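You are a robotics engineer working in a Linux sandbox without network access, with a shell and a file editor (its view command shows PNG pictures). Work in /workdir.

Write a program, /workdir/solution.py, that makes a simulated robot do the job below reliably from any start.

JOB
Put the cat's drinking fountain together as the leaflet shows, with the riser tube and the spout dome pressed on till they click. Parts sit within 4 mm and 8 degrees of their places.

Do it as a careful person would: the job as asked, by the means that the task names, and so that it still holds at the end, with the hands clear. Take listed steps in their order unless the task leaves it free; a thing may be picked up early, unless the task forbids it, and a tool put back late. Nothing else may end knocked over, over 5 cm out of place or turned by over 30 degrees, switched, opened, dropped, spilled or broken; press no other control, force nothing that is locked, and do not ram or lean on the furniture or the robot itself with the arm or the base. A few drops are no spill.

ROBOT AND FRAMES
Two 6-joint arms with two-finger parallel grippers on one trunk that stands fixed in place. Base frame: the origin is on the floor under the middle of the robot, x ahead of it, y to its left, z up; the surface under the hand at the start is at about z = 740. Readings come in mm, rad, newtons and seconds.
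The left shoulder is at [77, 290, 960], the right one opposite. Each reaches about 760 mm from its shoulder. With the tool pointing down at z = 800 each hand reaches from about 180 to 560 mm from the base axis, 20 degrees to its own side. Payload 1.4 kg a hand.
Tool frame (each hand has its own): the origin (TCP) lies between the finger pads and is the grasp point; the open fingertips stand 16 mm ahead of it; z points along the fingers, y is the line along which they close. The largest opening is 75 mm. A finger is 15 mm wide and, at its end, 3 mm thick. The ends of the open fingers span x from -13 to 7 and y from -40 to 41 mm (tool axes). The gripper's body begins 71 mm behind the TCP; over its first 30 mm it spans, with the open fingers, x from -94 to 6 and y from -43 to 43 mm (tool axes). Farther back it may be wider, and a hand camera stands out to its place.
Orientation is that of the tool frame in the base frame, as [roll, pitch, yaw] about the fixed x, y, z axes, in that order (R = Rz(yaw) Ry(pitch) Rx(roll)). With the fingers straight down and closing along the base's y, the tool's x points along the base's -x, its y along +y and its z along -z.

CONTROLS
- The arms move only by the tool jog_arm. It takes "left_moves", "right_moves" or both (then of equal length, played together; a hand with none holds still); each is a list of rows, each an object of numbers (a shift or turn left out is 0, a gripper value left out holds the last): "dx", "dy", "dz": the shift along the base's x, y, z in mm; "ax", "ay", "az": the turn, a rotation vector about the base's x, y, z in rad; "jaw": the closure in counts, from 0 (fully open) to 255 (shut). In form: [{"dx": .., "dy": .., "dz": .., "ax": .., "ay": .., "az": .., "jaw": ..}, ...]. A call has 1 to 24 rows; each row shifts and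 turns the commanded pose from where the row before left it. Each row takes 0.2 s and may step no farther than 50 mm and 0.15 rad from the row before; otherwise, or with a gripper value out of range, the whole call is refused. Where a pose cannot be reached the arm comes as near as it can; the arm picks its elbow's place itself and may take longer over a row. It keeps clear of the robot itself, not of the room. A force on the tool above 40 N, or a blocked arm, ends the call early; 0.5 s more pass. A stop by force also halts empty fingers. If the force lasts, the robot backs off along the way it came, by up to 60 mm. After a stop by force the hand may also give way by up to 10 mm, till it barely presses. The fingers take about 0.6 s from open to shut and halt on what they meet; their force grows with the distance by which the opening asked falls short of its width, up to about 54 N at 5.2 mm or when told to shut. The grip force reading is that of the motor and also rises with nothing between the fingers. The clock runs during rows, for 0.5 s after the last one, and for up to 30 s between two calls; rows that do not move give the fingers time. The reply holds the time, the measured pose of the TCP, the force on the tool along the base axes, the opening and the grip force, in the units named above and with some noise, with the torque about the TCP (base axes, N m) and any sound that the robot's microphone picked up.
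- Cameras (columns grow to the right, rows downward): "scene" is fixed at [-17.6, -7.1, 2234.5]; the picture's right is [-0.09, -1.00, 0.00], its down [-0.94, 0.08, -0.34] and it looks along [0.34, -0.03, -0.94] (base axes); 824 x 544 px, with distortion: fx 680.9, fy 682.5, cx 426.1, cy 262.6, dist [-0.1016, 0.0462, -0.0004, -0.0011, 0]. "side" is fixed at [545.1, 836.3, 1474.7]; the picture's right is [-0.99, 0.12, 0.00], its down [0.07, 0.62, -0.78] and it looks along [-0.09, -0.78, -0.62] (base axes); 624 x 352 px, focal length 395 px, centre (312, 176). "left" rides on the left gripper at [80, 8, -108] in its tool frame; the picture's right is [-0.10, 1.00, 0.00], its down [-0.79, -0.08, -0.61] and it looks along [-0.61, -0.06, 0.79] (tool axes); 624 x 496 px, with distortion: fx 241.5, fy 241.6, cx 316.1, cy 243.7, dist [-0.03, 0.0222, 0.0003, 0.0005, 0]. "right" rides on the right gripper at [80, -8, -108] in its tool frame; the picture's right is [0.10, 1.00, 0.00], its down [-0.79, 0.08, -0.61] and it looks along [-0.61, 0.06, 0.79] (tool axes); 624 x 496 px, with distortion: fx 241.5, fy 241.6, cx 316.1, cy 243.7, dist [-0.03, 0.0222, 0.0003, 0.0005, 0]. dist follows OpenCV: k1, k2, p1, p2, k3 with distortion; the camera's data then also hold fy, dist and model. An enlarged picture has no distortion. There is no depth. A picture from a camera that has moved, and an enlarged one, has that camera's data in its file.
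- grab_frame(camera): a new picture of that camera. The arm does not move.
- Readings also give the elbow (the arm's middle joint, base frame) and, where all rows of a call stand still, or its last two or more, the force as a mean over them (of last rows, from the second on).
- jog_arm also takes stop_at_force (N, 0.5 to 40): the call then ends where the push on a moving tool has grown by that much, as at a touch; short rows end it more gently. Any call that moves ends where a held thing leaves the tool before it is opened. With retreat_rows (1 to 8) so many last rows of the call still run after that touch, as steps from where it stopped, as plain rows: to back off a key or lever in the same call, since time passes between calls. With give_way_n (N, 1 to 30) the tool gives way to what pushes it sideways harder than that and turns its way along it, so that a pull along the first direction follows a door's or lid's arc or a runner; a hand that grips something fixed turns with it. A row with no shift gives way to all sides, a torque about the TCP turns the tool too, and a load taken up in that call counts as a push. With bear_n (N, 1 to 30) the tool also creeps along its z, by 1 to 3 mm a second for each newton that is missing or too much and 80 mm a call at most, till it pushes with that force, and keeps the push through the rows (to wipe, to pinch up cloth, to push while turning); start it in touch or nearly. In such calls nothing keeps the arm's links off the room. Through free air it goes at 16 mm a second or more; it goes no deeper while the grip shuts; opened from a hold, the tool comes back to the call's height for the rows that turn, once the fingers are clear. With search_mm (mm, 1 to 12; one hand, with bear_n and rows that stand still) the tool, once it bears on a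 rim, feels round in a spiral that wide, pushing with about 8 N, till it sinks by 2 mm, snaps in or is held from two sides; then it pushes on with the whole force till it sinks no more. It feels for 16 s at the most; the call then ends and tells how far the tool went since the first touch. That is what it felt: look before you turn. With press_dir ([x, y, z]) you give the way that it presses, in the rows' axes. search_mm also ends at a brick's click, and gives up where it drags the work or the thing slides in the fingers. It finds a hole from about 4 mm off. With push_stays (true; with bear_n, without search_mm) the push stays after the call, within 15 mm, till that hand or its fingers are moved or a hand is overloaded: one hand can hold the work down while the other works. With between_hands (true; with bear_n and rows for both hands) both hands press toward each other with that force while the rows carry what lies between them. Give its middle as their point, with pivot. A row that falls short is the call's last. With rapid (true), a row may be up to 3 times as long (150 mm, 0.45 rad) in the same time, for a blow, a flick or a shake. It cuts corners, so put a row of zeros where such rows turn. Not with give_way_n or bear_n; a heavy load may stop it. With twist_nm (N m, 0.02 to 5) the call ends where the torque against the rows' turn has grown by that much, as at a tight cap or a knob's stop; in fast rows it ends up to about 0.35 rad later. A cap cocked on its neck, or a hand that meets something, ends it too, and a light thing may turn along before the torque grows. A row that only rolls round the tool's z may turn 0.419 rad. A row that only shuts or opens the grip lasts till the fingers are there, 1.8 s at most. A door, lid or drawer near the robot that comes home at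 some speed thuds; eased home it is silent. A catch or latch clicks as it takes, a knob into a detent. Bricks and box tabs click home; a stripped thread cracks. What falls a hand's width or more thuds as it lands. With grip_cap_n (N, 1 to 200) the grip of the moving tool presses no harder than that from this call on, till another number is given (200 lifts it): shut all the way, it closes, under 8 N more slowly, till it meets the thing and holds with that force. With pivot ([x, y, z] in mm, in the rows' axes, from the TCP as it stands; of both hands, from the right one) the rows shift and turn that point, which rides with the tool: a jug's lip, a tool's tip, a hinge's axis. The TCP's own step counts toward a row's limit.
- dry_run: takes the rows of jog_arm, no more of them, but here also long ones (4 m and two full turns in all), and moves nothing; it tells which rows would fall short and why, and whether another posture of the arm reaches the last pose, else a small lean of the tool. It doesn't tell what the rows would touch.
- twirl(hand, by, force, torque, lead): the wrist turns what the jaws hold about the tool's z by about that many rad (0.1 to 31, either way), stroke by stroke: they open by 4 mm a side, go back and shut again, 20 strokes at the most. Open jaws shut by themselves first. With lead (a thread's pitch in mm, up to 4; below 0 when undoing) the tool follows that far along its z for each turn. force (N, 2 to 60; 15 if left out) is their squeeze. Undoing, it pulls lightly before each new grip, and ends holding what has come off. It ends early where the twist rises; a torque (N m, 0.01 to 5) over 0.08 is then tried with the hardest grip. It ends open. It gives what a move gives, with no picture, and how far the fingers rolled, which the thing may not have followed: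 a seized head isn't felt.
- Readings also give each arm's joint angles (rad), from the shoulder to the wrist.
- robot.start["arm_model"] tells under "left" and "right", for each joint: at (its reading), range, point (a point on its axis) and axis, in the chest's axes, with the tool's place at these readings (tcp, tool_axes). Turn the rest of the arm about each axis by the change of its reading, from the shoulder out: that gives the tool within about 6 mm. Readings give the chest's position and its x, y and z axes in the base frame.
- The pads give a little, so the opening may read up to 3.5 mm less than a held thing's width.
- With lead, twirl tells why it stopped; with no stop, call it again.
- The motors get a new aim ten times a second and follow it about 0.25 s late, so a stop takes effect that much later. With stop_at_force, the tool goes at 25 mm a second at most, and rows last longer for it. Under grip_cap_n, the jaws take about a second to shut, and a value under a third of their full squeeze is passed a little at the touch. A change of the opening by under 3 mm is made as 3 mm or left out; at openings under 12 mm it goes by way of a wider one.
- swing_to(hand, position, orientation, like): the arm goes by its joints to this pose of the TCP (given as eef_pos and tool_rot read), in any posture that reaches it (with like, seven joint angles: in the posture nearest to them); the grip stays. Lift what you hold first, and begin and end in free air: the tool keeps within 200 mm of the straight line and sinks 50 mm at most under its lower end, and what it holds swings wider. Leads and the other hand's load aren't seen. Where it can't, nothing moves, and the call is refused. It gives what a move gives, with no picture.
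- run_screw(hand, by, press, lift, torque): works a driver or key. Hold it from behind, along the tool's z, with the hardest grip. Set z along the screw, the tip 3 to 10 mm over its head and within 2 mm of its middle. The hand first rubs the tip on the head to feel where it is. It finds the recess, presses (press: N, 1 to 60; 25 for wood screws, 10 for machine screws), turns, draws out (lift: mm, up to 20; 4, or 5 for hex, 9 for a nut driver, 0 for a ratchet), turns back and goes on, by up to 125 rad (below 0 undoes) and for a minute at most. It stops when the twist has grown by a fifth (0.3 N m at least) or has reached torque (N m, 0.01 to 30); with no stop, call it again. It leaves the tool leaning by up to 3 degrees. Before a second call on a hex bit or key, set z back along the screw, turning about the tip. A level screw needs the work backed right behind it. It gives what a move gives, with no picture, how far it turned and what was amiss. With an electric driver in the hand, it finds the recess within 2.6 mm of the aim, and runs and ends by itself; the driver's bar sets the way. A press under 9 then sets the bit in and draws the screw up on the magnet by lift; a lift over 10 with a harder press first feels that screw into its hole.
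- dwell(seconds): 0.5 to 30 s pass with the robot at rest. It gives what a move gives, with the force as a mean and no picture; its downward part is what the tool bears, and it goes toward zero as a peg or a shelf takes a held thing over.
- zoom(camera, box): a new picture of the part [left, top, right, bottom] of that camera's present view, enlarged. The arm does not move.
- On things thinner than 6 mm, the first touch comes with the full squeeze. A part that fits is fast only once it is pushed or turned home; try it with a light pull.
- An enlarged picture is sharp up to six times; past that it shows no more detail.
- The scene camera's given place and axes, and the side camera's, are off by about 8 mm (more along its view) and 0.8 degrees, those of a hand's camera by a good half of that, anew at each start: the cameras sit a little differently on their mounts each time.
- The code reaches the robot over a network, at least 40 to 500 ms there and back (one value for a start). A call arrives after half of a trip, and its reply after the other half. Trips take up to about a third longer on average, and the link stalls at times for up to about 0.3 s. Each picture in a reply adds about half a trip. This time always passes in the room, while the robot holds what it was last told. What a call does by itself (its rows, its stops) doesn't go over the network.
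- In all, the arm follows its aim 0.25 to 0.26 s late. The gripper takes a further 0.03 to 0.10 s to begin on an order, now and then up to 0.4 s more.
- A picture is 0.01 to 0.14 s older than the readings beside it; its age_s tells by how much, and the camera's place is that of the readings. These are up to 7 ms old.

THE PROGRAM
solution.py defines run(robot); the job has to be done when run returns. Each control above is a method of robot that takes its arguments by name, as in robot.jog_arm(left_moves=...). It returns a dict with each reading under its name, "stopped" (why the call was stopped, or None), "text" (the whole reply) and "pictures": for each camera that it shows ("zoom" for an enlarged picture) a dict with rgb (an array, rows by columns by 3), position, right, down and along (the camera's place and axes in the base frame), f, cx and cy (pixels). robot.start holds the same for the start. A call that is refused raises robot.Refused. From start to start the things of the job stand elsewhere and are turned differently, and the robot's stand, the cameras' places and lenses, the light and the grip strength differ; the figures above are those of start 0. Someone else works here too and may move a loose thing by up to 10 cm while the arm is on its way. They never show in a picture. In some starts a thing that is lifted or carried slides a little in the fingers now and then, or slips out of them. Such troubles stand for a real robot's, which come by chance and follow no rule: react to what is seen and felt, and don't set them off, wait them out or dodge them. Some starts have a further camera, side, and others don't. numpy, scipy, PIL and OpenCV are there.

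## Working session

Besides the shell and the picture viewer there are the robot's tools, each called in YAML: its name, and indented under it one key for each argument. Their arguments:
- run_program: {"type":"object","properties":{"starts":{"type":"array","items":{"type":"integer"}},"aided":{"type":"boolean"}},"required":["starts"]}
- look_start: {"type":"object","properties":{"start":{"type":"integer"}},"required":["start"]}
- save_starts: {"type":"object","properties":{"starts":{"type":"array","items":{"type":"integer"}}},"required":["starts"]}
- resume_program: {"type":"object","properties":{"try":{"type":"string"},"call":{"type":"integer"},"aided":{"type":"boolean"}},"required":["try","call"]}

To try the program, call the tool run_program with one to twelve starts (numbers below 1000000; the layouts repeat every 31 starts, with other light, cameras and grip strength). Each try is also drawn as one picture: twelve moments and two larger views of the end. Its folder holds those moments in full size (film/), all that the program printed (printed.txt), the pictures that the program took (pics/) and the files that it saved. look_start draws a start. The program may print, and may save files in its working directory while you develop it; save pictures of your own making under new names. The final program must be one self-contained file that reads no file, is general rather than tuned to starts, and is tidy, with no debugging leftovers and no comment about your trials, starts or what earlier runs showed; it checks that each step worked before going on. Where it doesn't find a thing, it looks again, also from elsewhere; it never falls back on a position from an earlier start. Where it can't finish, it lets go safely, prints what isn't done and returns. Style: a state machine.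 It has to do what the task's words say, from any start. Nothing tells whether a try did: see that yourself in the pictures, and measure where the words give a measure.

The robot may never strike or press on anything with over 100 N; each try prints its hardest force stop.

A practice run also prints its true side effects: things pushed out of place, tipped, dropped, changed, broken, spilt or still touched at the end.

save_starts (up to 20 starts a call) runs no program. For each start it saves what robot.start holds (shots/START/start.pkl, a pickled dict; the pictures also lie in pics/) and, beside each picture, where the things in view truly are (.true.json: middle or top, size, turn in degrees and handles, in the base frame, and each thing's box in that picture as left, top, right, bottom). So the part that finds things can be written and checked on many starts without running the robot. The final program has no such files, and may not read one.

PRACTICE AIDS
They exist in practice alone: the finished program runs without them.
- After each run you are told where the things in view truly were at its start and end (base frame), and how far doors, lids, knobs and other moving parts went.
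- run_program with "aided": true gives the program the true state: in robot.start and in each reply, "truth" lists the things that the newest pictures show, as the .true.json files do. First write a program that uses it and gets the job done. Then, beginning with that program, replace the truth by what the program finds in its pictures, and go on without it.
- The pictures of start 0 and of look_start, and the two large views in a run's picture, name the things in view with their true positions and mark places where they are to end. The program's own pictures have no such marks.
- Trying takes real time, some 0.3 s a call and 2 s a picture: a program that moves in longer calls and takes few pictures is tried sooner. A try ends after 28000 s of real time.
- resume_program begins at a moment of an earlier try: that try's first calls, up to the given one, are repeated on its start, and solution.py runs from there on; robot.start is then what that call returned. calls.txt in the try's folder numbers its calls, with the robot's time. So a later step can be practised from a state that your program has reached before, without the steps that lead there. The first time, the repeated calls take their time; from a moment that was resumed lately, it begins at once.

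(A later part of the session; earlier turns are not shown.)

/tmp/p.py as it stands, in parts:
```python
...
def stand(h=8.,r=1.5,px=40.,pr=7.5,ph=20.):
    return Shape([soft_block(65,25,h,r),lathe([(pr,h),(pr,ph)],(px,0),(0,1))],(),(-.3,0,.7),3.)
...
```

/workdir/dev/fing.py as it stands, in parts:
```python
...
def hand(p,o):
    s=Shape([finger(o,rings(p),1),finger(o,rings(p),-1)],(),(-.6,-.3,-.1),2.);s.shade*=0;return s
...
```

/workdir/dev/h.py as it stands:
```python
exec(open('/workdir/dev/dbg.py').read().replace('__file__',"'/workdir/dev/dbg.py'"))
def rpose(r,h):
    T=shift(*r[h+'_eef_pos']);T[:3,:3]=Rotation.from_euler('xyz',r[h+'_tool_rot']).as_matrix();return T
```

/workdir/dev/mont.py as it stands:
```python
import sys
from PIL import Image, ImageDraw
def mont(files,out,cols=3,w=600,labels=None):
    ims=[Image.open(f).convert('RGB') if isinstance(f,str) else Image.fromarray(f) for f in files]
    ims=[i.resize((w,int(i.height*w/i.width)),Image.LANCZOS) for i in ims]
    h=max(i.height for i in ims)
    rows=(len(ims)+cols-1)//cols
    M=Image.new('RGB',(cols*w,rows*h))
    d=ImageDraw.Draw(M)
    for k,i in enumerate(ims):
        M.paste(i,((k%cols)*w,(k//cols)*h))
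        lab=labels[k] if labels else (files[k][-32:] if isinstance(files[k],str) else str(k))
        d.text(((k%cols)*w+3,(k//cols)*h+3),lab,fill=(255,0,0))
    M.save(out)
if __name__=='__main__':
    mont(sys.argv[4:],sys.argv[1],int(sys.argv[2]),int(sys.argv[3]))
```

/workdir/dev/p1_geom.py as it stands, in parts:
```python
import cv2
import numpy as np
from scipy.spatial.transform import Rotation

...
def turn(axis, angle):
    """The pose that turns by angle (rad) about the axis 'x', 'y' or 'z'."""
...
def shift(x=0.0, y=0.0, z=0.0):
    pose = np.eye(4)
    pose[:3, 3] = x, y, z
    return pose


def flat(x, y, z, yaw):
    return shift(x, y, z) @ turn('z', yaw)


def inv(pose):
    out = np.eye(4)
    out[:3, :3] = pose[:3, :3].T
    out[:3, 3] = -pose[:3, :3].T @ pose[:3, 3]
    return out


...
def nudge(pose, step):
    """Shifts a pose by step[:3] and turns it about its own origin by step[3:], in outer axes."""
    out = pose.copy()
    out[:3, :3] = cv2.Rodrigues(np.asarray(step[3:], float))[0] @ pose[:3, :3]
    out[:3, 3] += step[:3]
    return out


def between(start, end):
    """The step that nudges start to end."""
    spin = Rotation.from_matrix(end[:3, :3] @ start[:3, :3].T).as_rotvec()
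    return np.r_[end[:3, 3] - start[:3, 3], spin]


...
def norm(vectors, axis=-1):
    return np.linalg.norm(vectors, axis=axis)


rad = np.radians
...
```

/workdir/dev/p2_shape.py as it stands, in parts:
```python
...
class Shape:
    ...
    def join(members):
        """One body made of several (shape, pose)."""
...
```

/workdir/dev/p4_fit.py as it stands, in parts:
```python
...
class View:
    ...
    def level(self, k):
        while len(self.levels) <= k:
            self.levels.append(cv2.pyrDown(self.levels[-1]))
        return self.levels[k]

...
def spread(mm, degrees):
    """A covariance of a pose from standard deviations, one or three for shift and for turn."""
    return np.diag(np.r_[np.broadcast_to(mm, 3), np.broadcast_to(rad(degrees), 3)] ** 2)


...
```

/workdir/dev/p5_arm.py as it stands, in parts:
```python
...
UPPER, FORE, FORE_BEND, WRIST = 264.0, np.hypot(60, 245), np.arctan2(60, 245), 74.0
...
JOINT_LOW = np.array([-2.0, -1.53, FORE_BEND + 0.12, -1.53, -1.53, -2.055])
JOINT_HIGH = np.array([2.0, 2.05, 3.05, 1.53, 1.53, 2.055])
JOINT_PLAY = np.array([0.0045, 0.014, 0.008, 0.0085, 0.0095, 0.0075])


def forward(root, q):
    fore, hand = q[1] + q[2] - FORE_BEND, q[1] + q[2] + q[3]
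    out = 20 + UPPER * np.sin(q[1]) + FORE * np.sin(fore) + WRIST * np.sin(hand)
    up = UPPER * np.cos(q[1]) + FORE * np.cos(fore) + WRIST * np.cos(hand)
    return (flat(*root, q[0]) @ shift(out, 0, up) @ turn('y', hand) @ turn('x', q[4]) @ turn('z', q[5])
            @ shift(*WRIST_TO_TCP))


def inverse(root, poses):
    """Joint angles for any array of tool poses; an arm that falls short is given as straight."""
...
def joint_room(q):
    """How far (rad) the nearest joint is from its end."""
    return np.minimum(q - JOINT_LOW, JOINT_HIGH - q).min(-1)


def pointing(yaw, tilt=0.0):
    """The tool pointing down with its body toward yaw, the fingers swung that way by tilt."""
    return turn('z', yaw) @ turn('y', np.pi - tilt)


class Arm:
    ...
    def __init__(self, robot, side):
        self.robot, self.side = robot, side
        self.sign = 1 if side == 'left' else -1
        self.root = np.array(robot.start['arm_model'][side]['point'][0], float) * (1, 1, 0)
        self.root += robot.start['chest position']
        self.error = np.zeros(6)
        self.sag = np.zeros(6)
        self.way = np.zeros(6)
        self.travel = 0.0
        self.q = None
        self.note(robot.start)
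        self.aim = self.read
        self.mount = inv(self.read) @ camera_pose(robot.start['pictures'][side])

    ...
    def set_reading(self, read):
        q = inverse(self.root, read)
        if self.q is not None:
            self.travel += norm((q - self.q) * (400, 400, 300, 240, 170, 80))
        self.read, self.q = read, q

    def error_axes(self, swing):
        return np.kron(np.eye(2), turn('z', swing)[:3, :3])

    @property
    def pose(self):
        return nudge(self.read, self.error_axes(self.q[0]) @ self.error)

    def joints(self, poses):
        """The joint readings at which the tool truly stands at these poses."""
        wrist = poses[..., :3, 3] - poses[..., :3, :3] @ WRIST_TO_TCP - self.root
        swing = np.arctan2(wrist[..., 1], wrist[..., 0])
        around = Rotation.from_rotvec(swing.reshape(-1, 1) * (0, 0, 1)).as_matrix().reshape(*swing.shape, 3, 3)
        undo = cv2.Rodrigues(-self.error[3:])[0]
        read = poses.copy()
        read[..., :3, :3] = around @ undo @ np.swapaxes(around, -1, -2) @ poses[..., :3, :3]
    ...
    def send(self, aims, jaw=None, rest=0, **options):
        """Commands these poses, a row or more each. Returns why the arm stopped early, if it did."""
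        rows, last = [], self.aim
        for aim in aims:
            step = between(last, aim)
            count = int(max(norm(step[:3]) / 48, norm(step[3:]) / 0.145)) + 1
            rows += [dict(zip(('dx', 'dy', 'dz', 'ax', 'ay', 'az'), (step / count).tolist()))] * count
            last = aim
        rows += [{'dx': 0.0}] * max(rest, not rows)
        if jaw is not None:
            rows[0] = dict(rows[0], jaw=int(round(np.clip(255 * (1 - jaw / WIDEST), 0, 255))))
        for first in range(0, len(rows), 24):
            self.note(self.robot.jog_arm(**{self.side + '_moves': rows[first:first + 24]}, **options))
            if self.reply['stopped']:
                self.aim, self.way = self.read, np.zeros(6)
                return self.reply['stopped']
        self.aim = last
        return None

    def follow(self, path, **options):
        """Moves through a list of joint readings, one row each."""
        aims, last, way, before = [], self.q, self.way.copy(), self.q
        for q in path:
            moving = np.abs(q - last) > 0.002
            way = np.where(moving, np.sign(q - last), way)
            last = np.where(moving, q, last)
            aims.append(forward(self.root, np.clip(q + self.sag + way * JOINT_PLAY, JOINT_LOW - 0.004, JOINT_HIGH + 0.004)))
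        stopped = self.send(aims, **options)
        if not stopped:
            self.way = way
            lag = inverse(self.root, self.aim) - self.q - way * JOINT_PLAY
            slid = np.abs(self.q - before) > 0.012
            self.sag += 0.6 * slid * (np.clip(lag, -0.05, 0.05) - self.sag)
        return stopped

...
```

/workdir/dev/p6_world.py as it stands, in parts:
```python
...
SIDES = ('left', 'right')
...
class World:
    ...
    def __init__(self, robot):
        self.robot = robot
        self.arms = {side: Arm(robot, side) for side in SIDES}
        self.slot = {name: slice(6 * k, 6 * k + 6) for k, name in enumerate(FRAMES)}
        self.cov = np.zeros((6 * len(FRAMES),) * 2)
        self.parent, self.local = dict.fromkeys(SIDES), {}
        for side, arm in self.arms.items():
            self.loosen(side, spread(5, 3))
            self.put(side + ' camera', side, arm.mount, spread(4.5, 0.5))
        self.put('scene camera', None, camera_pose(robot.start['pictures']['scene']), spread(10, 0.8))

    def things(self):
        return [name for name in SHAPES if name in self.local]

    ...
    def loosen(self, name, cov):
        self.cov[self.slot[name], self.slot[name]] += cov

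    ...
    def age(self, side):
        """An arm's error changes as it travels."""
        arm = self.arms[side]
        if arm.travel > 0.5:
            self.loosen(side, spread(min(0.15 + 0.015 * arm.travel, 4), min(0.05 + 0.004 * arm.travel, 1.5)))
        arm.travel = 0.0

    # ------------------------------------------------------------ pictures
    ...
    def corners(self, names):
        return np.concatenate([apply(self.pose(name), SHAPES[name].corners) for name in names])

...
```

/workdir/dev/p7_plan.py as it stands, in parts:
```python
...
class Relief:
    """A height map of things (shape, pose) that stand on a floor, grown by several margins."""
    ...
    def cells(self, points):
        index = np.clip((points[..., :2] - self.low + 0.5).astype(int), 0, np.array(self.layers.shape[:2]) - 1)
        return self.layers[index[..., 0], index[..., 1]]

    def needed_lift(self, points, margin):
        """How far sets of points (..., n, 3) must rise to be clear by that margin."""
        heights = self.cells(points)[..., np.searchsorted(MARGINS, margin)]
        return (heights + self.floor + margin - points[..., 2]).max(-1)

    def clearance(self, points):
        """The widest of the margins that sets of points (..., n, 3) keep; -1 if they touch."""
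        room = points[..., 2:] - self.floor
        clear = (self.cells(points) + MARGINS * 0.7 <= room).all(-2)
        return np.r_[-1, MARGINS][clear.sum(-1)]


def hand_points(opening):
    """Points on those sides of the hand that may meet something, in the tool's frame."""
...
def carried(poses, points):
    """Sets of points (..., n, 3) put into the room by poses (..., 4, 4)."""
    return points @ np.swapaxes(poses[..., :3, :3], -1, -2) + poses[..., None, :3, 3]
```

```bash
cd /workdir; cat > /tmp/a.py <<'E'
exec(open('/workdir/dev/h.py').read())
root,L=pickle.load(open('runs/014_start18/log.pkl','rb'))
X=[];Y=[]
for y,c,m,F,p in L:
    f=lambda q:forward(root,q)@shift(0,0,16)
    J=np.array([between(f(m),f(m+1e-4*u)) for u in np.eye(6)]).T/1e-4;J[:3]/=1000
    tau=-J[:3].T@F[:3]
    print(y,'lag',((c-m)*1000).round(0),'F',F[:3].round(1),'tau',tau,'tip',f(m)[:3,3].round(1))
    X.append(c-m);Y.append(tau)
X=np.array(X);Y=np.array(Y)
for j in range(6): print(j+1,np.polyfit(X[:,j],Y[:,j],1))
E
python /tmp/a.py
```

```text
30 lag [  1.  25.   3. -16.  -8.   5.] F [ 0.2 -0.5  5.5] tau [ 0.16  1.56  0.7  -0.26 -0.1   0.02] tip [ 329.9 -149.1  740.2]
30 lag [  2.  34.   5. -19.  -8.   4.] F [-0.4 -0.5  7. ] tau [ 0.07  1.89  0.69 -0.46 -0.04  0.01] tip [ 330.  -149.4  740.1]
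30 lag [  1.  40.  10. -25.  -8.   4.] F [-0.6 -0.9  9. ] tau [ 0.14  2.4   0.79 -0.65 -0.09  0.02] tip [ 329.7 -149.2  740. ]
30 lag [  1.  46.  17. -32.  -8.   5.] F [-0.1 -0.4 10.7] tau [ 0.08  3.04  1.3  -0.57 -0.05  0.01] tip [ 329.6 -149.2  740. ]
30 lag [  1.  56.  16. -32.  -8.   5.] F [ 0.7 -0.6 12.7] tau [ 0.27  3.73  1.82 -0.51 -0.16  0.04] tip [ 329.5 -149.3  739.9]
30 lag [  1.  62.  22. -39.  -8.   5.] F [ 0.3 -0.2 14.3] tau [ 0.09  4.16  1.96 -0.64 -0.06  0.01] tip [ 329.6 -149.4  739.8]
30 lag [  1.  52.  22. -39.  -8.   5.] F [ 0.4  0.2 12.8] tau [ 0.01  3.77  1.86 -0.51 -0.01  0.  ] tip [ 329.6 -149.3  739.9]
30 lag [  1.  42.  23. -40.  -8.   4.] F [ 1.4 -0.3 12.5] tau [ 0.29  3.85  2.11 -0.33 -0.17  0.04] tip [ 329.6 -149.1  740. ]
30 lag [  1.  32.  22. -39.  -8.   5.] F [ 0.9 -0.   9.4] tau [ 0.15  2.9   1.59 -0.25 -0.09  0.02] tip [ 329.8 -149.2  740.1]
30 lag [  0.  24.  20. -36.  -8.   4.] F [ 1.4 -0.2  9.2] tau [ 0.26  2.92  1.74 -0.13 -0.16  0.04] tip [ 329.7 -149.   740.2]
30 lag [  1.  16.  17. -32.  -8.   3.] F [1.2 0.6 6.9] tau [ 0.01  2.31  1.53  0.03 -0.01  0.  ] tip [ 330.  -149.1  740.2]
-50 lag [  2.  34.  12. -42.  10.  10.] F [-0.6 -1.4  9.3] tau [ 0.3   2.41  0.91 -0.41  0.18  0.06] tip [ 329.3 -150.   738. ]
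-50 lag [  3.  44.  12. -43.  12.  11.] F [-1.7 -2.1 11.7] tau [ 0.29  2.82  0.68 -0.78  0.26  0.12] tip [ 329.2 -150.   737.9]
-50 lag [  1.  53.  13. -44.   9.   9.] F [-1.4 -2.9 13.6] tau [ 0.55  3.36  0.96 -0.82  0.18  0.13] tip [ 329.  -149.9  737.8]
-50 lag [  2.  62.  14. -45.  11.  10.] F [-1.  -1.9 15.5] tau [ 0.36  4.05  1.55 -0.67  0.39  0.09] tip [ 329.  -149.9  737.8]
-50 lag [  5.  69.  18. -50.  16.   9.] F [-1.5 -2.8 17.3] tau [ 0.52  4.38  1.46 -0.91  0.36  0.14] tip [ 328.9 -150.   737.7]
-50 lag [  5.  73.  27. -63.  15.  11.] F [-1.4 -3.2 20.8] tau [ 0.64  5.39  1.94 -1.02  0.44  0.15] tip [ 328.7 -150.   737.7]
-50 lag [  5.  63.  28. -63.  15.  11.] F [-1.3 -2.5 18.2] tau [ 0.48  4.71  1.72 -0.87  0.43  0.13] tip [ 328.8 -150.   737.7]
-50 lag [  5.  55.  25. -59.  15.  10.] F [-0.8 -2.6 17.5] tau [ 0.58  4.63  1.84 -0.73  0.36  0.11] tip [ 329.  -149.9  737.8]
-50 lag [  5.  46.  24. -58.  15.  11.] F [-0.6 -2.  15.9] tau [ 0.45  4.23  1.73 -0.62  0.37  0.09] tip [ 329.1 -149.9  737.9]
-50 lag [  6.  38.  21. -54.  17.  10.] F [-0.2 -1.6 13.5] tau [ 0.41  3.68  1.65 -0.42  0.32  0.06] tip [ 329.2 -149.8  738. ]
-50 lag [  5.  28.  21. -54.  16.   9.] F [-0.4 -2.  11.3] tau [ 0.48  2.97  1.16 -0.48  0.17  0.08] tip [ 329.3 -149.9  738. ]
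30 lag [  0.  21.  14. -24.  -8.   3.] F [-1.7 -1.8  8.8] tau [ 0.23  2.09  0.66  0.02 -0.13  0.03] tip [ 336.4 -145.5  739.1]
30 lag [ -1.  31.  14. -23.  -9.   4.] F [-3.3 -2.8 13.5] tau [ 0.25  3.08  0.74 -0.11 -0.14  0.03] tip [ 336.2 -145.4  739. ]
30 lag [  0.  40.  13. -23. -11.   3.] F [-4.2 -2.8 14.5] tau [ 0.11  3.18  0.54 -0.25 -0.06  0.01] tip [ 336.4 -145.8  738.9]
30 lag [ -2.  50.  14. -24. -11.   3.] F [-3.8 -3.2 17.1] tau [ 0.3   3.97  1.1  -0.05 -0.17  0.04] tip [ 336.  -145.4  738.8]
30 lag [ -1.  60.  13. -23. -11.   2.] F [-5.8 -3.9 20.8] tau [ 0.17  4.62  0.88 -0.3  -0.09  0.02] tip [ 336.1 -145.7  738.7]
30 lag [ -1.  69.  13. -22. -10.   4.] F [-6.4 -4.7 23.7] tau [ 0.3   5.3   1.07 -0.31 -0.16  0.04] tip [ 336.1 -145.3  738.7]
30 lag [ -1.  59.  15. -26. -10.   2.] F [-5.7 -3.6 20.6] tau [ 0.11  4.61  0.95 -0.27 -0.05  0.01] tip [ 336.2 -145.5  738.8]
30 lag [ -2.  50.  14. -23. -11.   2.] F [-5.4 -3.6 19.3] tau [ 0.16  4.29  0.84 -0.27 -0.08  0.02] tip [ 336.2 -145.2  738.9]
30 lag [  1.  40.  14. -24.  -8.   4.] F [-4.8 -3.3 16.6] tau [ 0.17  3.65  0.64 -0.28 -0.08  0.02] tip [ 336.5 -145.6  739. ]
30 lag [ -1.  30.  15. -24. -10.   4.] F [-4.  -3.6 14.9] tau [ 0.37  3.26  0.52 -0.28 -0.21  0.05] tip [ 336.3 -145.1  739.1]
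30 lag [ -1.  21.  15. -25. -10.   2.] F [-3.4 -2.1 10.9] tau [ 0.04  2.35  0.3  -0.25 -0.02  0.  ] tip [ 336.4 -145.2  739.2]
1 [46.71  0.2 ]
2 [54.52  1.08]
3 [69.3   0.07]
4 [13.87  0.06]
5 [17.91  0.07]
6 [12.24 -0.02]
```

```bash
cd /workdir; python - <<'E'
s=open('dev/p5_arm.py').read()
s=s.replace("""JOINT_PLAY = np.array([0.0045, 0.014, 0.008, 0.0085, 0.0095, 0.0075])
""","""JOINT_PLAY = np.array([0.0045, 0.015, 0.0075, 0.009, 0.0105, 0.007])
JOINT_STIFFNESS = np.array([70.0, 70.0, 70.0, 14.0, 14.0, 12.0]) * 1000
""")
s=s.replace('''    """How far (rad) the nearest joint is from its end."""
    return np.minimum(q - JOINT_LOW, JOINT_HIGH - q).min(-1)
''','''    """How far (rad) the nearest joint is from its end; a nearly straight elbow counts as one."""
    return np.minimum(np.minimum(q - JOINT_LOW, JOINT_HIGH - q).min(-1), (q[..., 2] - FORE_BEND - 0.3) / 2)
''')
s=s.replace("self.travel = 0.0\n","self.travel = np.zeros(6)\n").replace("self.travel += norm((q - self.q) * (400, 400, 300, 240, 170, 80))","self.travel += np.abs(q - self.q)")
i=s.index("    def follow(self")
s=s[:i]+'''    def command(self, path, **options):
        """Commands these joint angles as they are."""
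        return self.send([forward(self.root, np.clip(q, JOINT_LOW - 0.004, JOINT_HIGH + 0.004)) for q in path],
                         **options)

    def follow(self, path, free=True, **options):
        """Moves through joint readings, one a row. In free air it learns how far the joints sag."""
        commands, last, way, before = [], self.q, np.zeros(6), self.q
        for q in path:
            moving = np.abs(q - last) > 0.002
            way = np.where(moving, np.sign(q - last), way)
            last = np.where(moving, q, last)
            commands.append(q + self.sag + way * JOINT_PLAY)
        stopped = self.command(commands, **options)
        if free and not stopped:
            lag = inverse(self.root, self.aim) - self.q - way * JOINT_PLAY
            self.sag += 0.45 * (np.abs(self.q - before) > 0.012) * np.clip(lag - self.sag, -0.02, 0.02)
        return stopped

    def line(self, target, pace, start=None):
        """Joint readings along the straight way to a true pose, gently begun and ended."""
        start = self.pose if start is None else start
        step = between(start, target)
        count = int(max(norm(step[:3]) / pace, norm(step[3:]) / (0.004 * pace)) * 1.25) + 1
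        return self.joints(np.array([nudge(start, step * k) for k in eased(count)]))

    def move(self, target, pace=12.0, **options):
        return self.follow(self.line(target, pace), **options)

    def relax(self, **options):
        """Takes all push off the joints, so that the hand stays where it is."""
        return self.command([self.q + self.sag], **options)

    def slopes(self, point):
        """How a point (tool's frame) and the tool's turn answer to each joint."""
        here = forward(self.root, self.q) @ shift(*point)
        return np.array([between(here, forward(self.root, self.q + 1e-4 * unit) @ shift(*point))
                         for unit in np.eye(6)]).T / 1e-4

    def miss(self, target, point=(0, 0, 0)):
        return between(self.pose @ shift(*point), target @ shift(*point))

    def lead_for(self, force, point):
        """How far the commands must lead the joints for that force (N) at a point of the tool."""
        return self.slopes(point)[:3].T @ force / JOINT_STIFFNESS

    def last_leg(self, target, point):
        """The turns of shoulder and wrist that take a point of the tool to its target."""
        rows, joints = [0, 1, 2, 5], [1, 3, 4, 5]
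        turns = np.zeros(6)
        turns[joints] = np.linalg.solve(self.slopes(point)[np.ix_(rows, joints)], self.miss(target, point)[rows])
        return turns

    def line_up(self, target, point, tries=6):
        """Turns the wrist alone, till the shoulder alone can take a point down to its target.
        Says whether the wrist had to turn."""
        way = np.zeros(6)
        for _ in range(tries):
            need = self.last_leg(target, point) * (0, 0, 0, 1, 1, 1)
            need *= np.abs(need) > (0, 0, 0, 0.0022, 0.003, 0.004)
            if not need.any():
                break
            lead = inverse(self.root, self.aim) - self.q
            start = np.where(np.sign(need) == way, lead, self.sag + 0.75 * np.sign(need) * JOINT_PLAY)
            way = np.where(need != 0, np.sign(need), way)
            self.command([self.q + np.where(need != 0, start + need, self.sag)])
        return way.any()

    def dip(self, target, point, depth):
        """Goes down by the shoulder alone through a target, and then straight on by depth."""
        turn_down = np.eye(6)[1] * (max(self.last_leg(target, point)[1], 0) + 0.003)
        path = [self.q + turn_down * k for k in (0.3, 0.6, 0.85, 1, 1)]
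        reached = nudge(forward(self.root, path[-1]), self.error_axes(self.q[0]) @ self.error)
        return self.follow([*path, *self.line(shift(0, 0, -depth) @ reached, 3, reached)], free=False)

    def stir(self, point, radius, force):
        """Bears down with force and draws a spiral with a point of the tool, by the wrist."""
        wrist = np.linalg.inv(self.slopes(point)[:2, 3:5])
        middle = self.q + self.sag + self.lead_for(np.array([0, 0, -force]), point) + np.eye(6)[1] * JOINT_PLAY
        path = []
        for k in range(23):
            swing = np.array([np.cos(0.9 * k), np.sin(0.9 * k)])
            size = norm(wrist) * 0.7 * radius * (k + 1) / 23 + JOINT_PLAY[3:5] * (1 + 0.3 * force)
            path.append(middle + np.r_[0, 0, 0, swing * size, 0.012 * np.sin(0.55 * k)])
        return self.command([*path, middle])


def eased(count):
    """Fractions of a way, one a row, that start and end slowly."""
    speed = np.minimum(np.minimum(np.arange(1, count + 1), np.arange(count, 0, -1)), 2.5)
    return np.cumsum(speed) / speed.sum()


'''
s=s.replace("        self.way = np.zeros(6)\n","").replace("self.aim, self.way = self.read, np.zeros(6)","self.aim = self.read")
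open('dev/p5_arm.py','w').write(s)
s=open('dev/p6_world.py').read()
s=s.replace('''        """An arm's error changes as it travels."""
        arm = self.arms[side]
        if arm.travel > 0.5:
            self.loosen(side, spread(min(0.15 + 0.015 * arm.travel, 4), min(0.05 + 0.004 * arm.travel, 1.5)))
        arm.travel = 0.0
''','''        """An arm's error changes as it travels, and by the backlash of its joints."""
        arm = self.arms[side]
        way = norm(arm.travel * (400, 400, 300, 240, 170, 80))
        backlash = np.minimum(arm.travel[[4, 0, 1]] * (100, 300, 150), (0.4, 1.8, 0.7))
        self.loosen(side, spread(backlash + min(0.015 * way, 4), min(0.15 * backlash.max() + 0.004 * way, 1.5)))
        arm.travel = np.zeros(6)
''')
open('dev/p6_world.py','w').write(s)
E
cat >> dev/p7_plan.py <<'E'
def underside(shape, step=9.0):
    """Points that cover a shape's footprint, at its lowest level."""
    low, high = shape.corners.min(0), shape.corners.max(0)
    x, y = (np.linspace(low[k], high[k], int((high[k] - low[k]) / step) + 2) for k in range(2))
    return np.array([(a, b, 0.0) for a in x for b in y])


# ---------------------------------------------------------------- grips

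PAD = shift(2, 0, -8)
TILTS = (-15, 0, 12, 24, 36, 48)


class Grips:
    """The ways to hold a part. Each is a tool pose in the part's frame with the width held;
    the part's own symmetry, a number of equal turns, gives the others like it."""

    def __init__(self, turns, holds, tilts=TILTS):
        self.turns = np.array([turn('z', 2 * np.pi * k / turns) for k in range(turns)])
        rows = [(shift(*middle) @ turn('z', rad(yaw)) @ shift(offset) @ pointing(0, rad(tilt)) @ PAD, width,
                 abs(offset) / 25 + (abs(tilt - 8) / 30) ** 2)
                for middle, yaws, width, offsets in holds for yaw in yaws for offset in offsets for tilt in tilts]
        self.poses, self.widths, self.costs = (np.array(column) for column in zip(*rows))


ROUND = range(0, 360, 15)
GRIPS = {
    'tank': Grips(1, [((0, y, 70), (0, 180), 3, (0,)) for y in (-73.5, 73.5)]
                  + [((x, 0, 70), (90, 270), 3, (0,)) for x in (-83.5, 83.5)]),
    'pump': Grips(1, [((0, 0, 23), (90, 270), 44, (0, -6)), ((0, 0, 23), (0, 180), 36, (0,))]),
    'foam': Grips(2, [((0, 0, 21), (90,), 44, (0, -4)), ((0, 0, 21), (0,), 22, (0,))]),
    'cover': Grips(1, [((0, 0, 28), (90, 270), 58, (0, -12))]),
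    'riser': Grips(24, [((0, 0, 68), (0,), 16, (0,))]),
    'deck': Grips(1, [((0, AXIS_Y, 16), ROUND, 28, (0,))]),
    'filter': Grips(2, [((0, 0, 16.5), (0,), 46, (0, -12))]),
    'plate': Grips(1, [((0, AXIS_Y, 22), ROUND, 32, (0,))]),
    'dome': Grips(24, [((0, 0, 21), (0,), 50, (0,))]),
}


def reach_cost(arm, tools, rise=40.0):
    """What it costs an arm to work at tool poses and above them; infinite where it can't."""
    room = np.minimum(joint_room(arm.joints(tools)), joint_room(arm.joints(shift(0, 0, rise) @ tools)))
    return np.where(room > 0.06, np.maximum(1 - room / 0.3, 0) ** 2 * 2.5, np.inf)


E
cat > /tmp/a.py <<'E'
exec(open('/workdir/dev/h.py').read())
members=[(SHAPES['tank'],np.eye(4))]
for n in PLACES:
    r=Relief(members,0,(-200,-200),(400,400));g=GRIPS[n];print(n)
    for s in g.turns[::max(1,len(g.turns)//4)]:
        T=PLACES[n]@s@g.poses
        c=np.array([r.clearance(carried(t,hand_points(w+9))) for t,w in zip(T,g.widths)]).reshape(-1,6)
        yaw=deg(np.arctan2(-T[1::6,1,0],-T[1::6,0,0])).round()
        print('   ',' | '.join('%d:%s'%(y,','.join(map(str,cc))) for y,cc in list(zip(yaw,c))[::3 if len(c)>10 else 1]))
    members.append((SHAPES[n],PLACES[n]))
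E
python /tmp/a.py
```

```text
pump
    90:-1,0,0,5,3,3 | 90:-1,1,5,5,3,3 | -90:-1,8,5,5,-1,-1 | -90:0,8,5,0,-1,-1 | 0:-1,0,0,-1,-1,-1 | 180:-1,0,0,-1,-1,-1
foam
    90:-1,2,3,2,2,2 | 90:-1,2,3,2,2,2 | 0:-1,-1,-1,-1,-1,-1
    -90:-1,-1,3,2,2,2 | -90:-1,2,3,2,2,0 | 180:-1,-1,-1,-1,-1,-1
cover
    90:-1,1,8,8,8,8 | 90:-1,2,8,8,8,2 | -90:1,8,8,8,5,-1 | -90:-1,8,8,5,-1,-1
riser
    0:20,20,20,12,12,12
    90:20,20,20,20,20,20
    180:20,20,20,12,12,12
    -90:20,20,20,20,20,20
deck
    0:8,8,8,8,8,5 | 45:-1,0,5,8,8,8 | 90:0,5,8,8,8,8 | 135:-1,0,5,8,8,8 | 180:8,8,8,8,8,5 | -135:8,8,5,5,0,-1 | -90:8,8,8,8,8,3 | -45:8,8,5,5,0,-1
filter
    0:3,3,2,1,0,0 | 0:3,3,2,1,0,0
    180:3,3,2,1,0,0 | 180:3,3,2,1,0,0
plate
    0:8,8,8,8,8,8 | 45:12,12,8,12,12,12 | 90:8,8,8,8,8,8 | 135:12,12,8,12,12,12 | 180:8,8,8,8,8,8 | -135:12,12,8,12,12,12 | -90:8,8,8,8,8,8 | -45:12,12,8,12,12,12
dome
    0:20,20,12,12,12,12
    90:20,20,12,12,12,12
    180:20,20,12,12,12,12
    -90:20,20,12,12,12,12
```

```bash
cd /workdir; python - <<'E'
s=open('dev/p7_plan.py').read()
i=s.index("# ---------------------------------------------------------------- grips")
s=s[:i]+'''# ---------------------------------------------------------------- grips

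TILTS = (-15, 0, 12, 24, 36, 48)


def grip_pose(middle, yaw, offset, tilt):
    """The tool's pose with its pads at middle; a tilted finger reaches no deeper than an upright one."""
    deeper = 8 * np.cos(tilt) + max(7 * np.sin(tilt), -3.6 * np.sin(tilt)) - 8
    return flat(*middle, yaw) @ shift(offset, 0, deeper) @ pointing(0, tilt) @ shift(2, 0, -8)


def grips(*holds):
    """Ways to hold a part: the tool's pose in the part's frame, the width held, and a cost."""
    return [(grip_pose(middle, rad(yaw), offset, rad(tilt)), width, abs(offset) / 25 + ((tilt - 8) / 30) ** 2)
            for middle, yaws, width, offsets in holds for yaw in yaws for offset in offsets for tilt in TILTS]


ROUND = range(0, 360, 15)
GRIPS = {
    'tank': grips(*[((0, y, 72), (0, 180), 3, (0,)) for y in (-73.5, 73.5)],
                  *[((x, 0, 72), (90, 270), 3, (0,)) for x in (-83.5, 83.5)]),
    'pump': grips(((0, 0, 22), (90, 270), 44, (0, -6)), ((0, 0, 22), (0, 180), 36, (0,))),
    'foam': grips(((0, 0, 20), (90,), 44, (0, -4)), ((0, 0, 20), (0,), 22, (0,))),
    'cover': grips(((0, 0, 27), (90, 270), 58, (0, -12))),
    'riser': grips(((0, 0, 68), (0,), 16, (0,))),
    'deck': grips(((0, AXIS_Y, 14.5), ROUND, 28, (0,))),
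    'filter': grips(((0, 0, 16), (0,), 46, (0, -12))),
    'plate': grips(((0, AXIS_Y, 20), ROUND, 32, (0,))),
    'dome': grips(((0, 0, 20.5), (0,), 50, (0,))),
}
# Into how many equal turns about its axis a part looks and fits the same.
SYMMETRY = {'foam': 2, 'filter': 2, 'riser': 24, 'dome': 24}

# ---------------------------------------------------------------- planning

SHELF_EDGE, SHELF_TOP = 140.0, 960.0
LEG_COST = 4.0
OPEN_TO_TAKE, OPEN_TO_LEAVE = 20.0, 9.0


def reach_cost(arm, tools):
    """What it costs an arm to work at tool poses and above them; infinite where it can't."""
    room = np.minimum(joint_room(arm.joints(tools)), joint_room(arm.joints(shift(0, 0, 60) @ tools)))
    return np.where(room > 0.07, 2.5 * np.maximum(1 - room / 0.3, 0) ** 2, np.inf)


class Room:
    """The free space as it is known, without one thing and what is in it."""

    def __init__(self, world, without=None):
        self.world = world
        names = [name for name in world.things() if without is None or without not in (name, world.parent[name])]
        self.relief = Relief([(SHAPES[name], world.pose(name)) for name in names])
        self.left, self.right = max(world.table[:, 1].max(), 420) + 30, min(world.table[:, 1].min(), -420) - 30

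    def clearance(self, points):
        shelf = ((points[..., 0] < SHELF_EDGE) & (points[..., 2] < SHELF_TOP)).any(-1)
        return np.where(shelf, -1, self.relief.clearance(points))

    def astray(self, points):
        """A cost for going sideways past all known things, where a wall may stand."""
        beyond = np.maximum(points[..., 1].max(-1) - self.left, self.right - points[..., 1].min(-1))
        return (np.maximum(beyond, 0) / 25) ** 2

    def cost(self, points):
        clear = self.clearance(points)
        return np.where(clear >= 2, np.maximum(3 / np.maximum(clear, 1) - 0.3, 0), np.inf) + self.astray(points)

    def spots(self, name):
        """Poses at which a part would stand free on the table."""
        yaws = np.arange(0, 2 * np.pi / SYMMETRY.get(name, 1) - 0.01, rad(15))
        poses = np.array([flat(x, y, TABLE, yaw) for x in range(250, 640, 25) for y in range(-400, 401, 25)
                          for yaw in yaws])
        planes = ConvexHull(self.world.table).equations
        outline = carried(poses, underside(SHAPES[name], 999))
        poses = poses[(outline[..., :2] @ planes[:, :2].T + planes[:, 2] < 0).all((1, 2))]
        return poses[self.relief.is_bare(carried(poses, underside(SHAPES[name], 15)))]

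    def way(self, arm, target, points):
        """Joint readings, a row each, of a clear way to a pose; None if there is none."""
        best, goal = (np.inf, None), arm.joints(target)
        low = min(arm.pose[2, 3], target[2, 3])
        for pull, rise in itertools.product((0, 60, 140), (0, 40, 80, 120, 170, 230)):
            stops = [arm.q, raised(arm, arm.pose, low + rise, pull), raised(arm, target, low + rise, pull), goal]
            if any(q is None for q in stops):
                continue
            path = np.concatenate([a + np.outer(eased(int(np.abs((b - a) / JOINT_PACE).max()) + 2), b - a)
                                   for a, b in zip(stops, stops[1:]) if np.abs(b - a).max() > 1e-3] or [[goal]])
            swept = carried(np.array([arm.true_pose(q) for q in path]), points)
            clear = self.clearance(swept)
            ends = np.minimum(norm(swept - swept[0]).max(-1), norm(swept - swept[-1]).max(-1))
            wanted = np.minimum(20, min(clear[0], clear[-1]) + ends / 4)
            cost = 0.02 * len(path) + np.maximum(wanted - clear, 0).max() + self.astray(swept).max()
            if cost < best[0] and not ((clear < 0) & (ends > 30)).any():
                best = cost, path
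        return best[1]


def raised(arm, pose, level, pull):
    """The joints for a pose lifted to a level and drawn toward the shoulder by pull, or as needed."""
    inward = arm.root[:2] - pose[:2, 3]
    poses = [shift(*inward / norm(inward) * way, max(level - pose[2, 3], 0)) @ pose
             for way in range(pull, pull + 150, 10) if way == 0 or norm(inward) - way > 220]
    return next((q for q in map(arm.joints, poses) if joint_room(q) > 0.0), None)


class Planner:
    """Finds how to bring a part to a goal: at once, or with stops on the table to change the grip
    or the hand. Costs are kept by pose, arm, turn of the part's symmetry and grip."""

    def __init__(self, world, name):
        self.world, self.name, self.room = world, name, Room(world, name)
        self.holder = world.parent[name] if world.parent[name] in SIDES else None
        own = [(inv(world.local[name]), world.arms[self.holder].opening, 0)] if self.holder else []
        self.grips, self.widths, self.costs = (np.array(column) for column in zip(*GRIPS[name], *own))
        count = SYMMETRY.get(name, 1)
        self.turns = np.array([turn('z', 2 * np.pi * k / count) for k in range(count)])
        self.tools = self.turns[:, None] @ self.grips

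    def hands(self, spare):
        points = {width: hand_points(min(width + spare, WIDEST)) for width in set(self.widths)}
        return np.array([points[width] for width in self.widths])

    def rough(self, poses, wanted=True):
        """Costs of reach alone."""
        wanted = np.broadcast_to(wanted, self.tools.shape[:2])
        costs = np.full((len(poses), 2, *wanted.shape), np.inf)
        for k, arm in enumerate(self.world.arms.values()):
            costs[:, k, wanted] = reach_cost(arm, poses[:, None] @ self.tools[wanted])
        return costs + self.costs / 2

    def exact(self, pose, spare=OPEN_TO_TAKE):
        return self.rough(pose[None])[0] + self.room.cost(carried(pose @ self.tools, self.hands(spare)))

    def view_cost(self):
        """A tray hides the tank from the camera unless the camera is on the collar's side."""
        if self.name not in ('deck', 'plate'):
            return 0.0
        aside = np.abs(np.arctan2(self.tools[..., 1, 1], -self.tools[..., 0, 1]))
        return np.where(aside < rad(62), 2.0 * aside ** 2, np.inf)

    def fitting(self):
        """Costs of the grips inside the tank, wherever that stands."""
        before = list(PLACES)[:list(PLACES).index(self.name)]
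        members = [(SHAPES['tank'], np.eye(4))] + [(SHAPES[name], PLACES[name]) for name in before]
        points = carried(PLACES[self.name] @ self.tools, self.hands(OPEN_TO_LEAVE))
        clear = Relief(members, 0, (-250, -250), (500, 500)).clearance(points)
        return np.where(clear >= 2, np.maximum(3 / np.maximum(clear, 1) - 0.3, 0), np.inf) + self.view_cost()

    def route(self, goal):
        """The first leg of the best route as (side, grip, width, target), and whether it ends at the goal."""
        start = self.world.pose(self.name)
        poses = np.array([start, goal])
        costs = np.array([self.exact(start), self.exact(goal, OPEN_TO_LEAVE) + self.view_cost()])
        if self.holder:
            costs[0] = np.inf
            costs[0, SIDES.index(self.holder), 0, -1] = 0
        if costs.min(2).sum(0).min() > LEG_COST + 1:
            spots = thinned(self.room.spots(self.name), 700)
            poses, costs = np.concatenate([poses, spots]), np.concatenate([costs, self.rough(spots)])
        checked = {0, 1}
        while True:
            legs = cheapest(costs.min(2))
            unchecked = {node for node, _, _ in legs} - checked
            if not unchecked:
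                break
            for node in unchecked:
                costs[node] = self.exact(poses[node])
            checked |= unchecked
        if not legs:
            return None
        node, arm, grip = legs[0]
        first, last = (self.turns[costs[k, arm, :, grip].argmin()] for k in (0, node))
        return Leg(SIDES[arm], first @ self.grips[grip], self.widths[grip], poses[node] @ last @ inv(first), node == 1)


Leg = collections.namedtuple('Leg', 'side grip width target final')


def thinned(poses, most):
    return poses[np.random.default_rng(0).permutation(len(poses))[:most]]


def cheapest(costs):
    """Legs (pose, arm, grip) from pose 0 to pose 1, given each pose's cost with each arm and grip."""
    to_go = np.full(len(costs), np.inf)
    to_go[1] = 0
    stages = [to_go]
    for _ in range(2):
        held = (costs + to_go[:, None, None]).min(0)
        to_go = np.minimum(to_go, (costs + held).min((1, 2)) + LEG_COST)
        to_go[0] = np.inf
        stages.append(to_go)
    legs, node = [], 0
    for to_go in stages[::-1]:
        total = costs[node] + costs + to_go[:, None, None]
        if node != 1 and np.isfinite(total.min()):
            legs.append(np.unravel_index(total.argmin(), total.shape))
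            node = legs[-1][0]
    return legs


def best_tank_pose(world, names):
    """Where the tank should stand so that these parts go in most easily; None if it does already."""
    mover = Planner(world, 'tank')
    poses = np.concatenate([[world.pose('tank')], thinned(mover.room.spots('tank'), 900)])
    take = mover.exact(poses[0])
    total = np.minimum((take + mover.rough(poses)).min((1, 2, 3)), take.min() + LEG_COST + 2) + LEG_COST
    total[0] = 0
    for name in names:
        planner = Planner(world, name)
        take, inside = planner.exact(world.pose(name)).min(1), planner.fitting()
        fit = (planner.rough(poses @ PLACES[name], np.isfinite(inside)) + inside).min(2)
        same_hand = (take.min(1) + fit.min(2)).min(1) + LEG_COST + 1
        other_hand = min(take.min(), 9) + fit.min((1, 2)) + 2.5 * LEG_COST
        total += np.minimum.reduce([(take + fit).min((1, 2)), same_hand, other_hand, np.full(len(poses), 99)])
    return poses[total.argmin()] if total.argmin() else None


'''
s=s.replace('''    def needed_lift''','''    def is_bare(self, points):
        """Whether nothing stands within the widest margin of sets of points (..., n, 3)."""
        return (self.cells(points)[..., -1] == 0).all(-1)

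    def needed_lift''')
open('dev/p7_plan.py','w').write(s)
s=open('dev/p1_geom.py').read()
s=s.replace("import cv2\nimport numpy as np\n","import collections\nimport itertools\n\nimport cv2\nimport numpy as np\nfrom scipy.spatial import ConvexHull\n")
open('dev/p1_geom.py','w').write(s)
s=open('dev/p5_arm.py').read()
s=s.replace('''    @property
    def pose(self):
        return nudge(self.read, self.error_axes(self.q[0]) @ self.error)
''','''    def true_pose(self, q):
        return nudge(forward(self.root, q), self.error_axes(q[0]) @ self.error)

    @property
    def pose(self):
        return nudge(self.read, self.error_axes(self.q[0]) @ self.error)
''').replace("reached = nudge(forward(self.root, path[-1]), self.error_axes(self.q[0]) @ self.error)","reached = self.true_pose(path[-1])")
s=s.replace("JOINT_STIFFNESS =","JOINT_PACE = np.array([0.07, 0.07, 0.08, 0.08, 0.1, 0.12])\nJOINT_STIFFNESS =")
open('dev/p5_arm.py','w').write(s)
s=open('dev/p6_world.py').read()
s=s.replace("        self.parent, self.local = dict.fromkeys(SIDES), {}\n","        self.parent, self.local = dict.fromkeys(SIDES), {}\n        self.table = np.zeros((0, 2))\n")
open('dev/p6_world.py','w').write(s)
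E
cat > /tmp/a.py <<'E'
exec(open('/workdir/dev/h.py').read())
from mont import mont
S=[pickle.load(open(f'/workdir/shots/{s}/start.pkl','rb')) for s in range(20)]
mont([s['pictures']['scene']['rgb'] for s in S],'/tmp/a.png',4,500)
for s in range(20):
    T={}
    for f in glob.glob(f'shots/{s}/pics/*.true.json'):
        for t in json.load(open(f))['things']: T[t['name']]=t
    print(s,T.get('leaflet'))
E
python /tmp/a.py | grep -v None
```

```text
3 {'name': 'leaflet', 'centre': [726.0, -22.0, 873.0], 'size': [420.0, 193.0, 265.0], 'yaw': -90.0, 'tilt': 0, 'foot_top_z': [740.0, 1005.0], 'box': [83, 283, 329, 481]}
9 {'name': 'leaflet', 'centre': [705.0, 126.0, 873.0], 'size': [420.0, 193.0, 265.0], 'yaw': -90.0, 'tilt': 0, 'foot_top_z': [740.0, 1005.0], 'box': [238, 276, 491, 466]}
```

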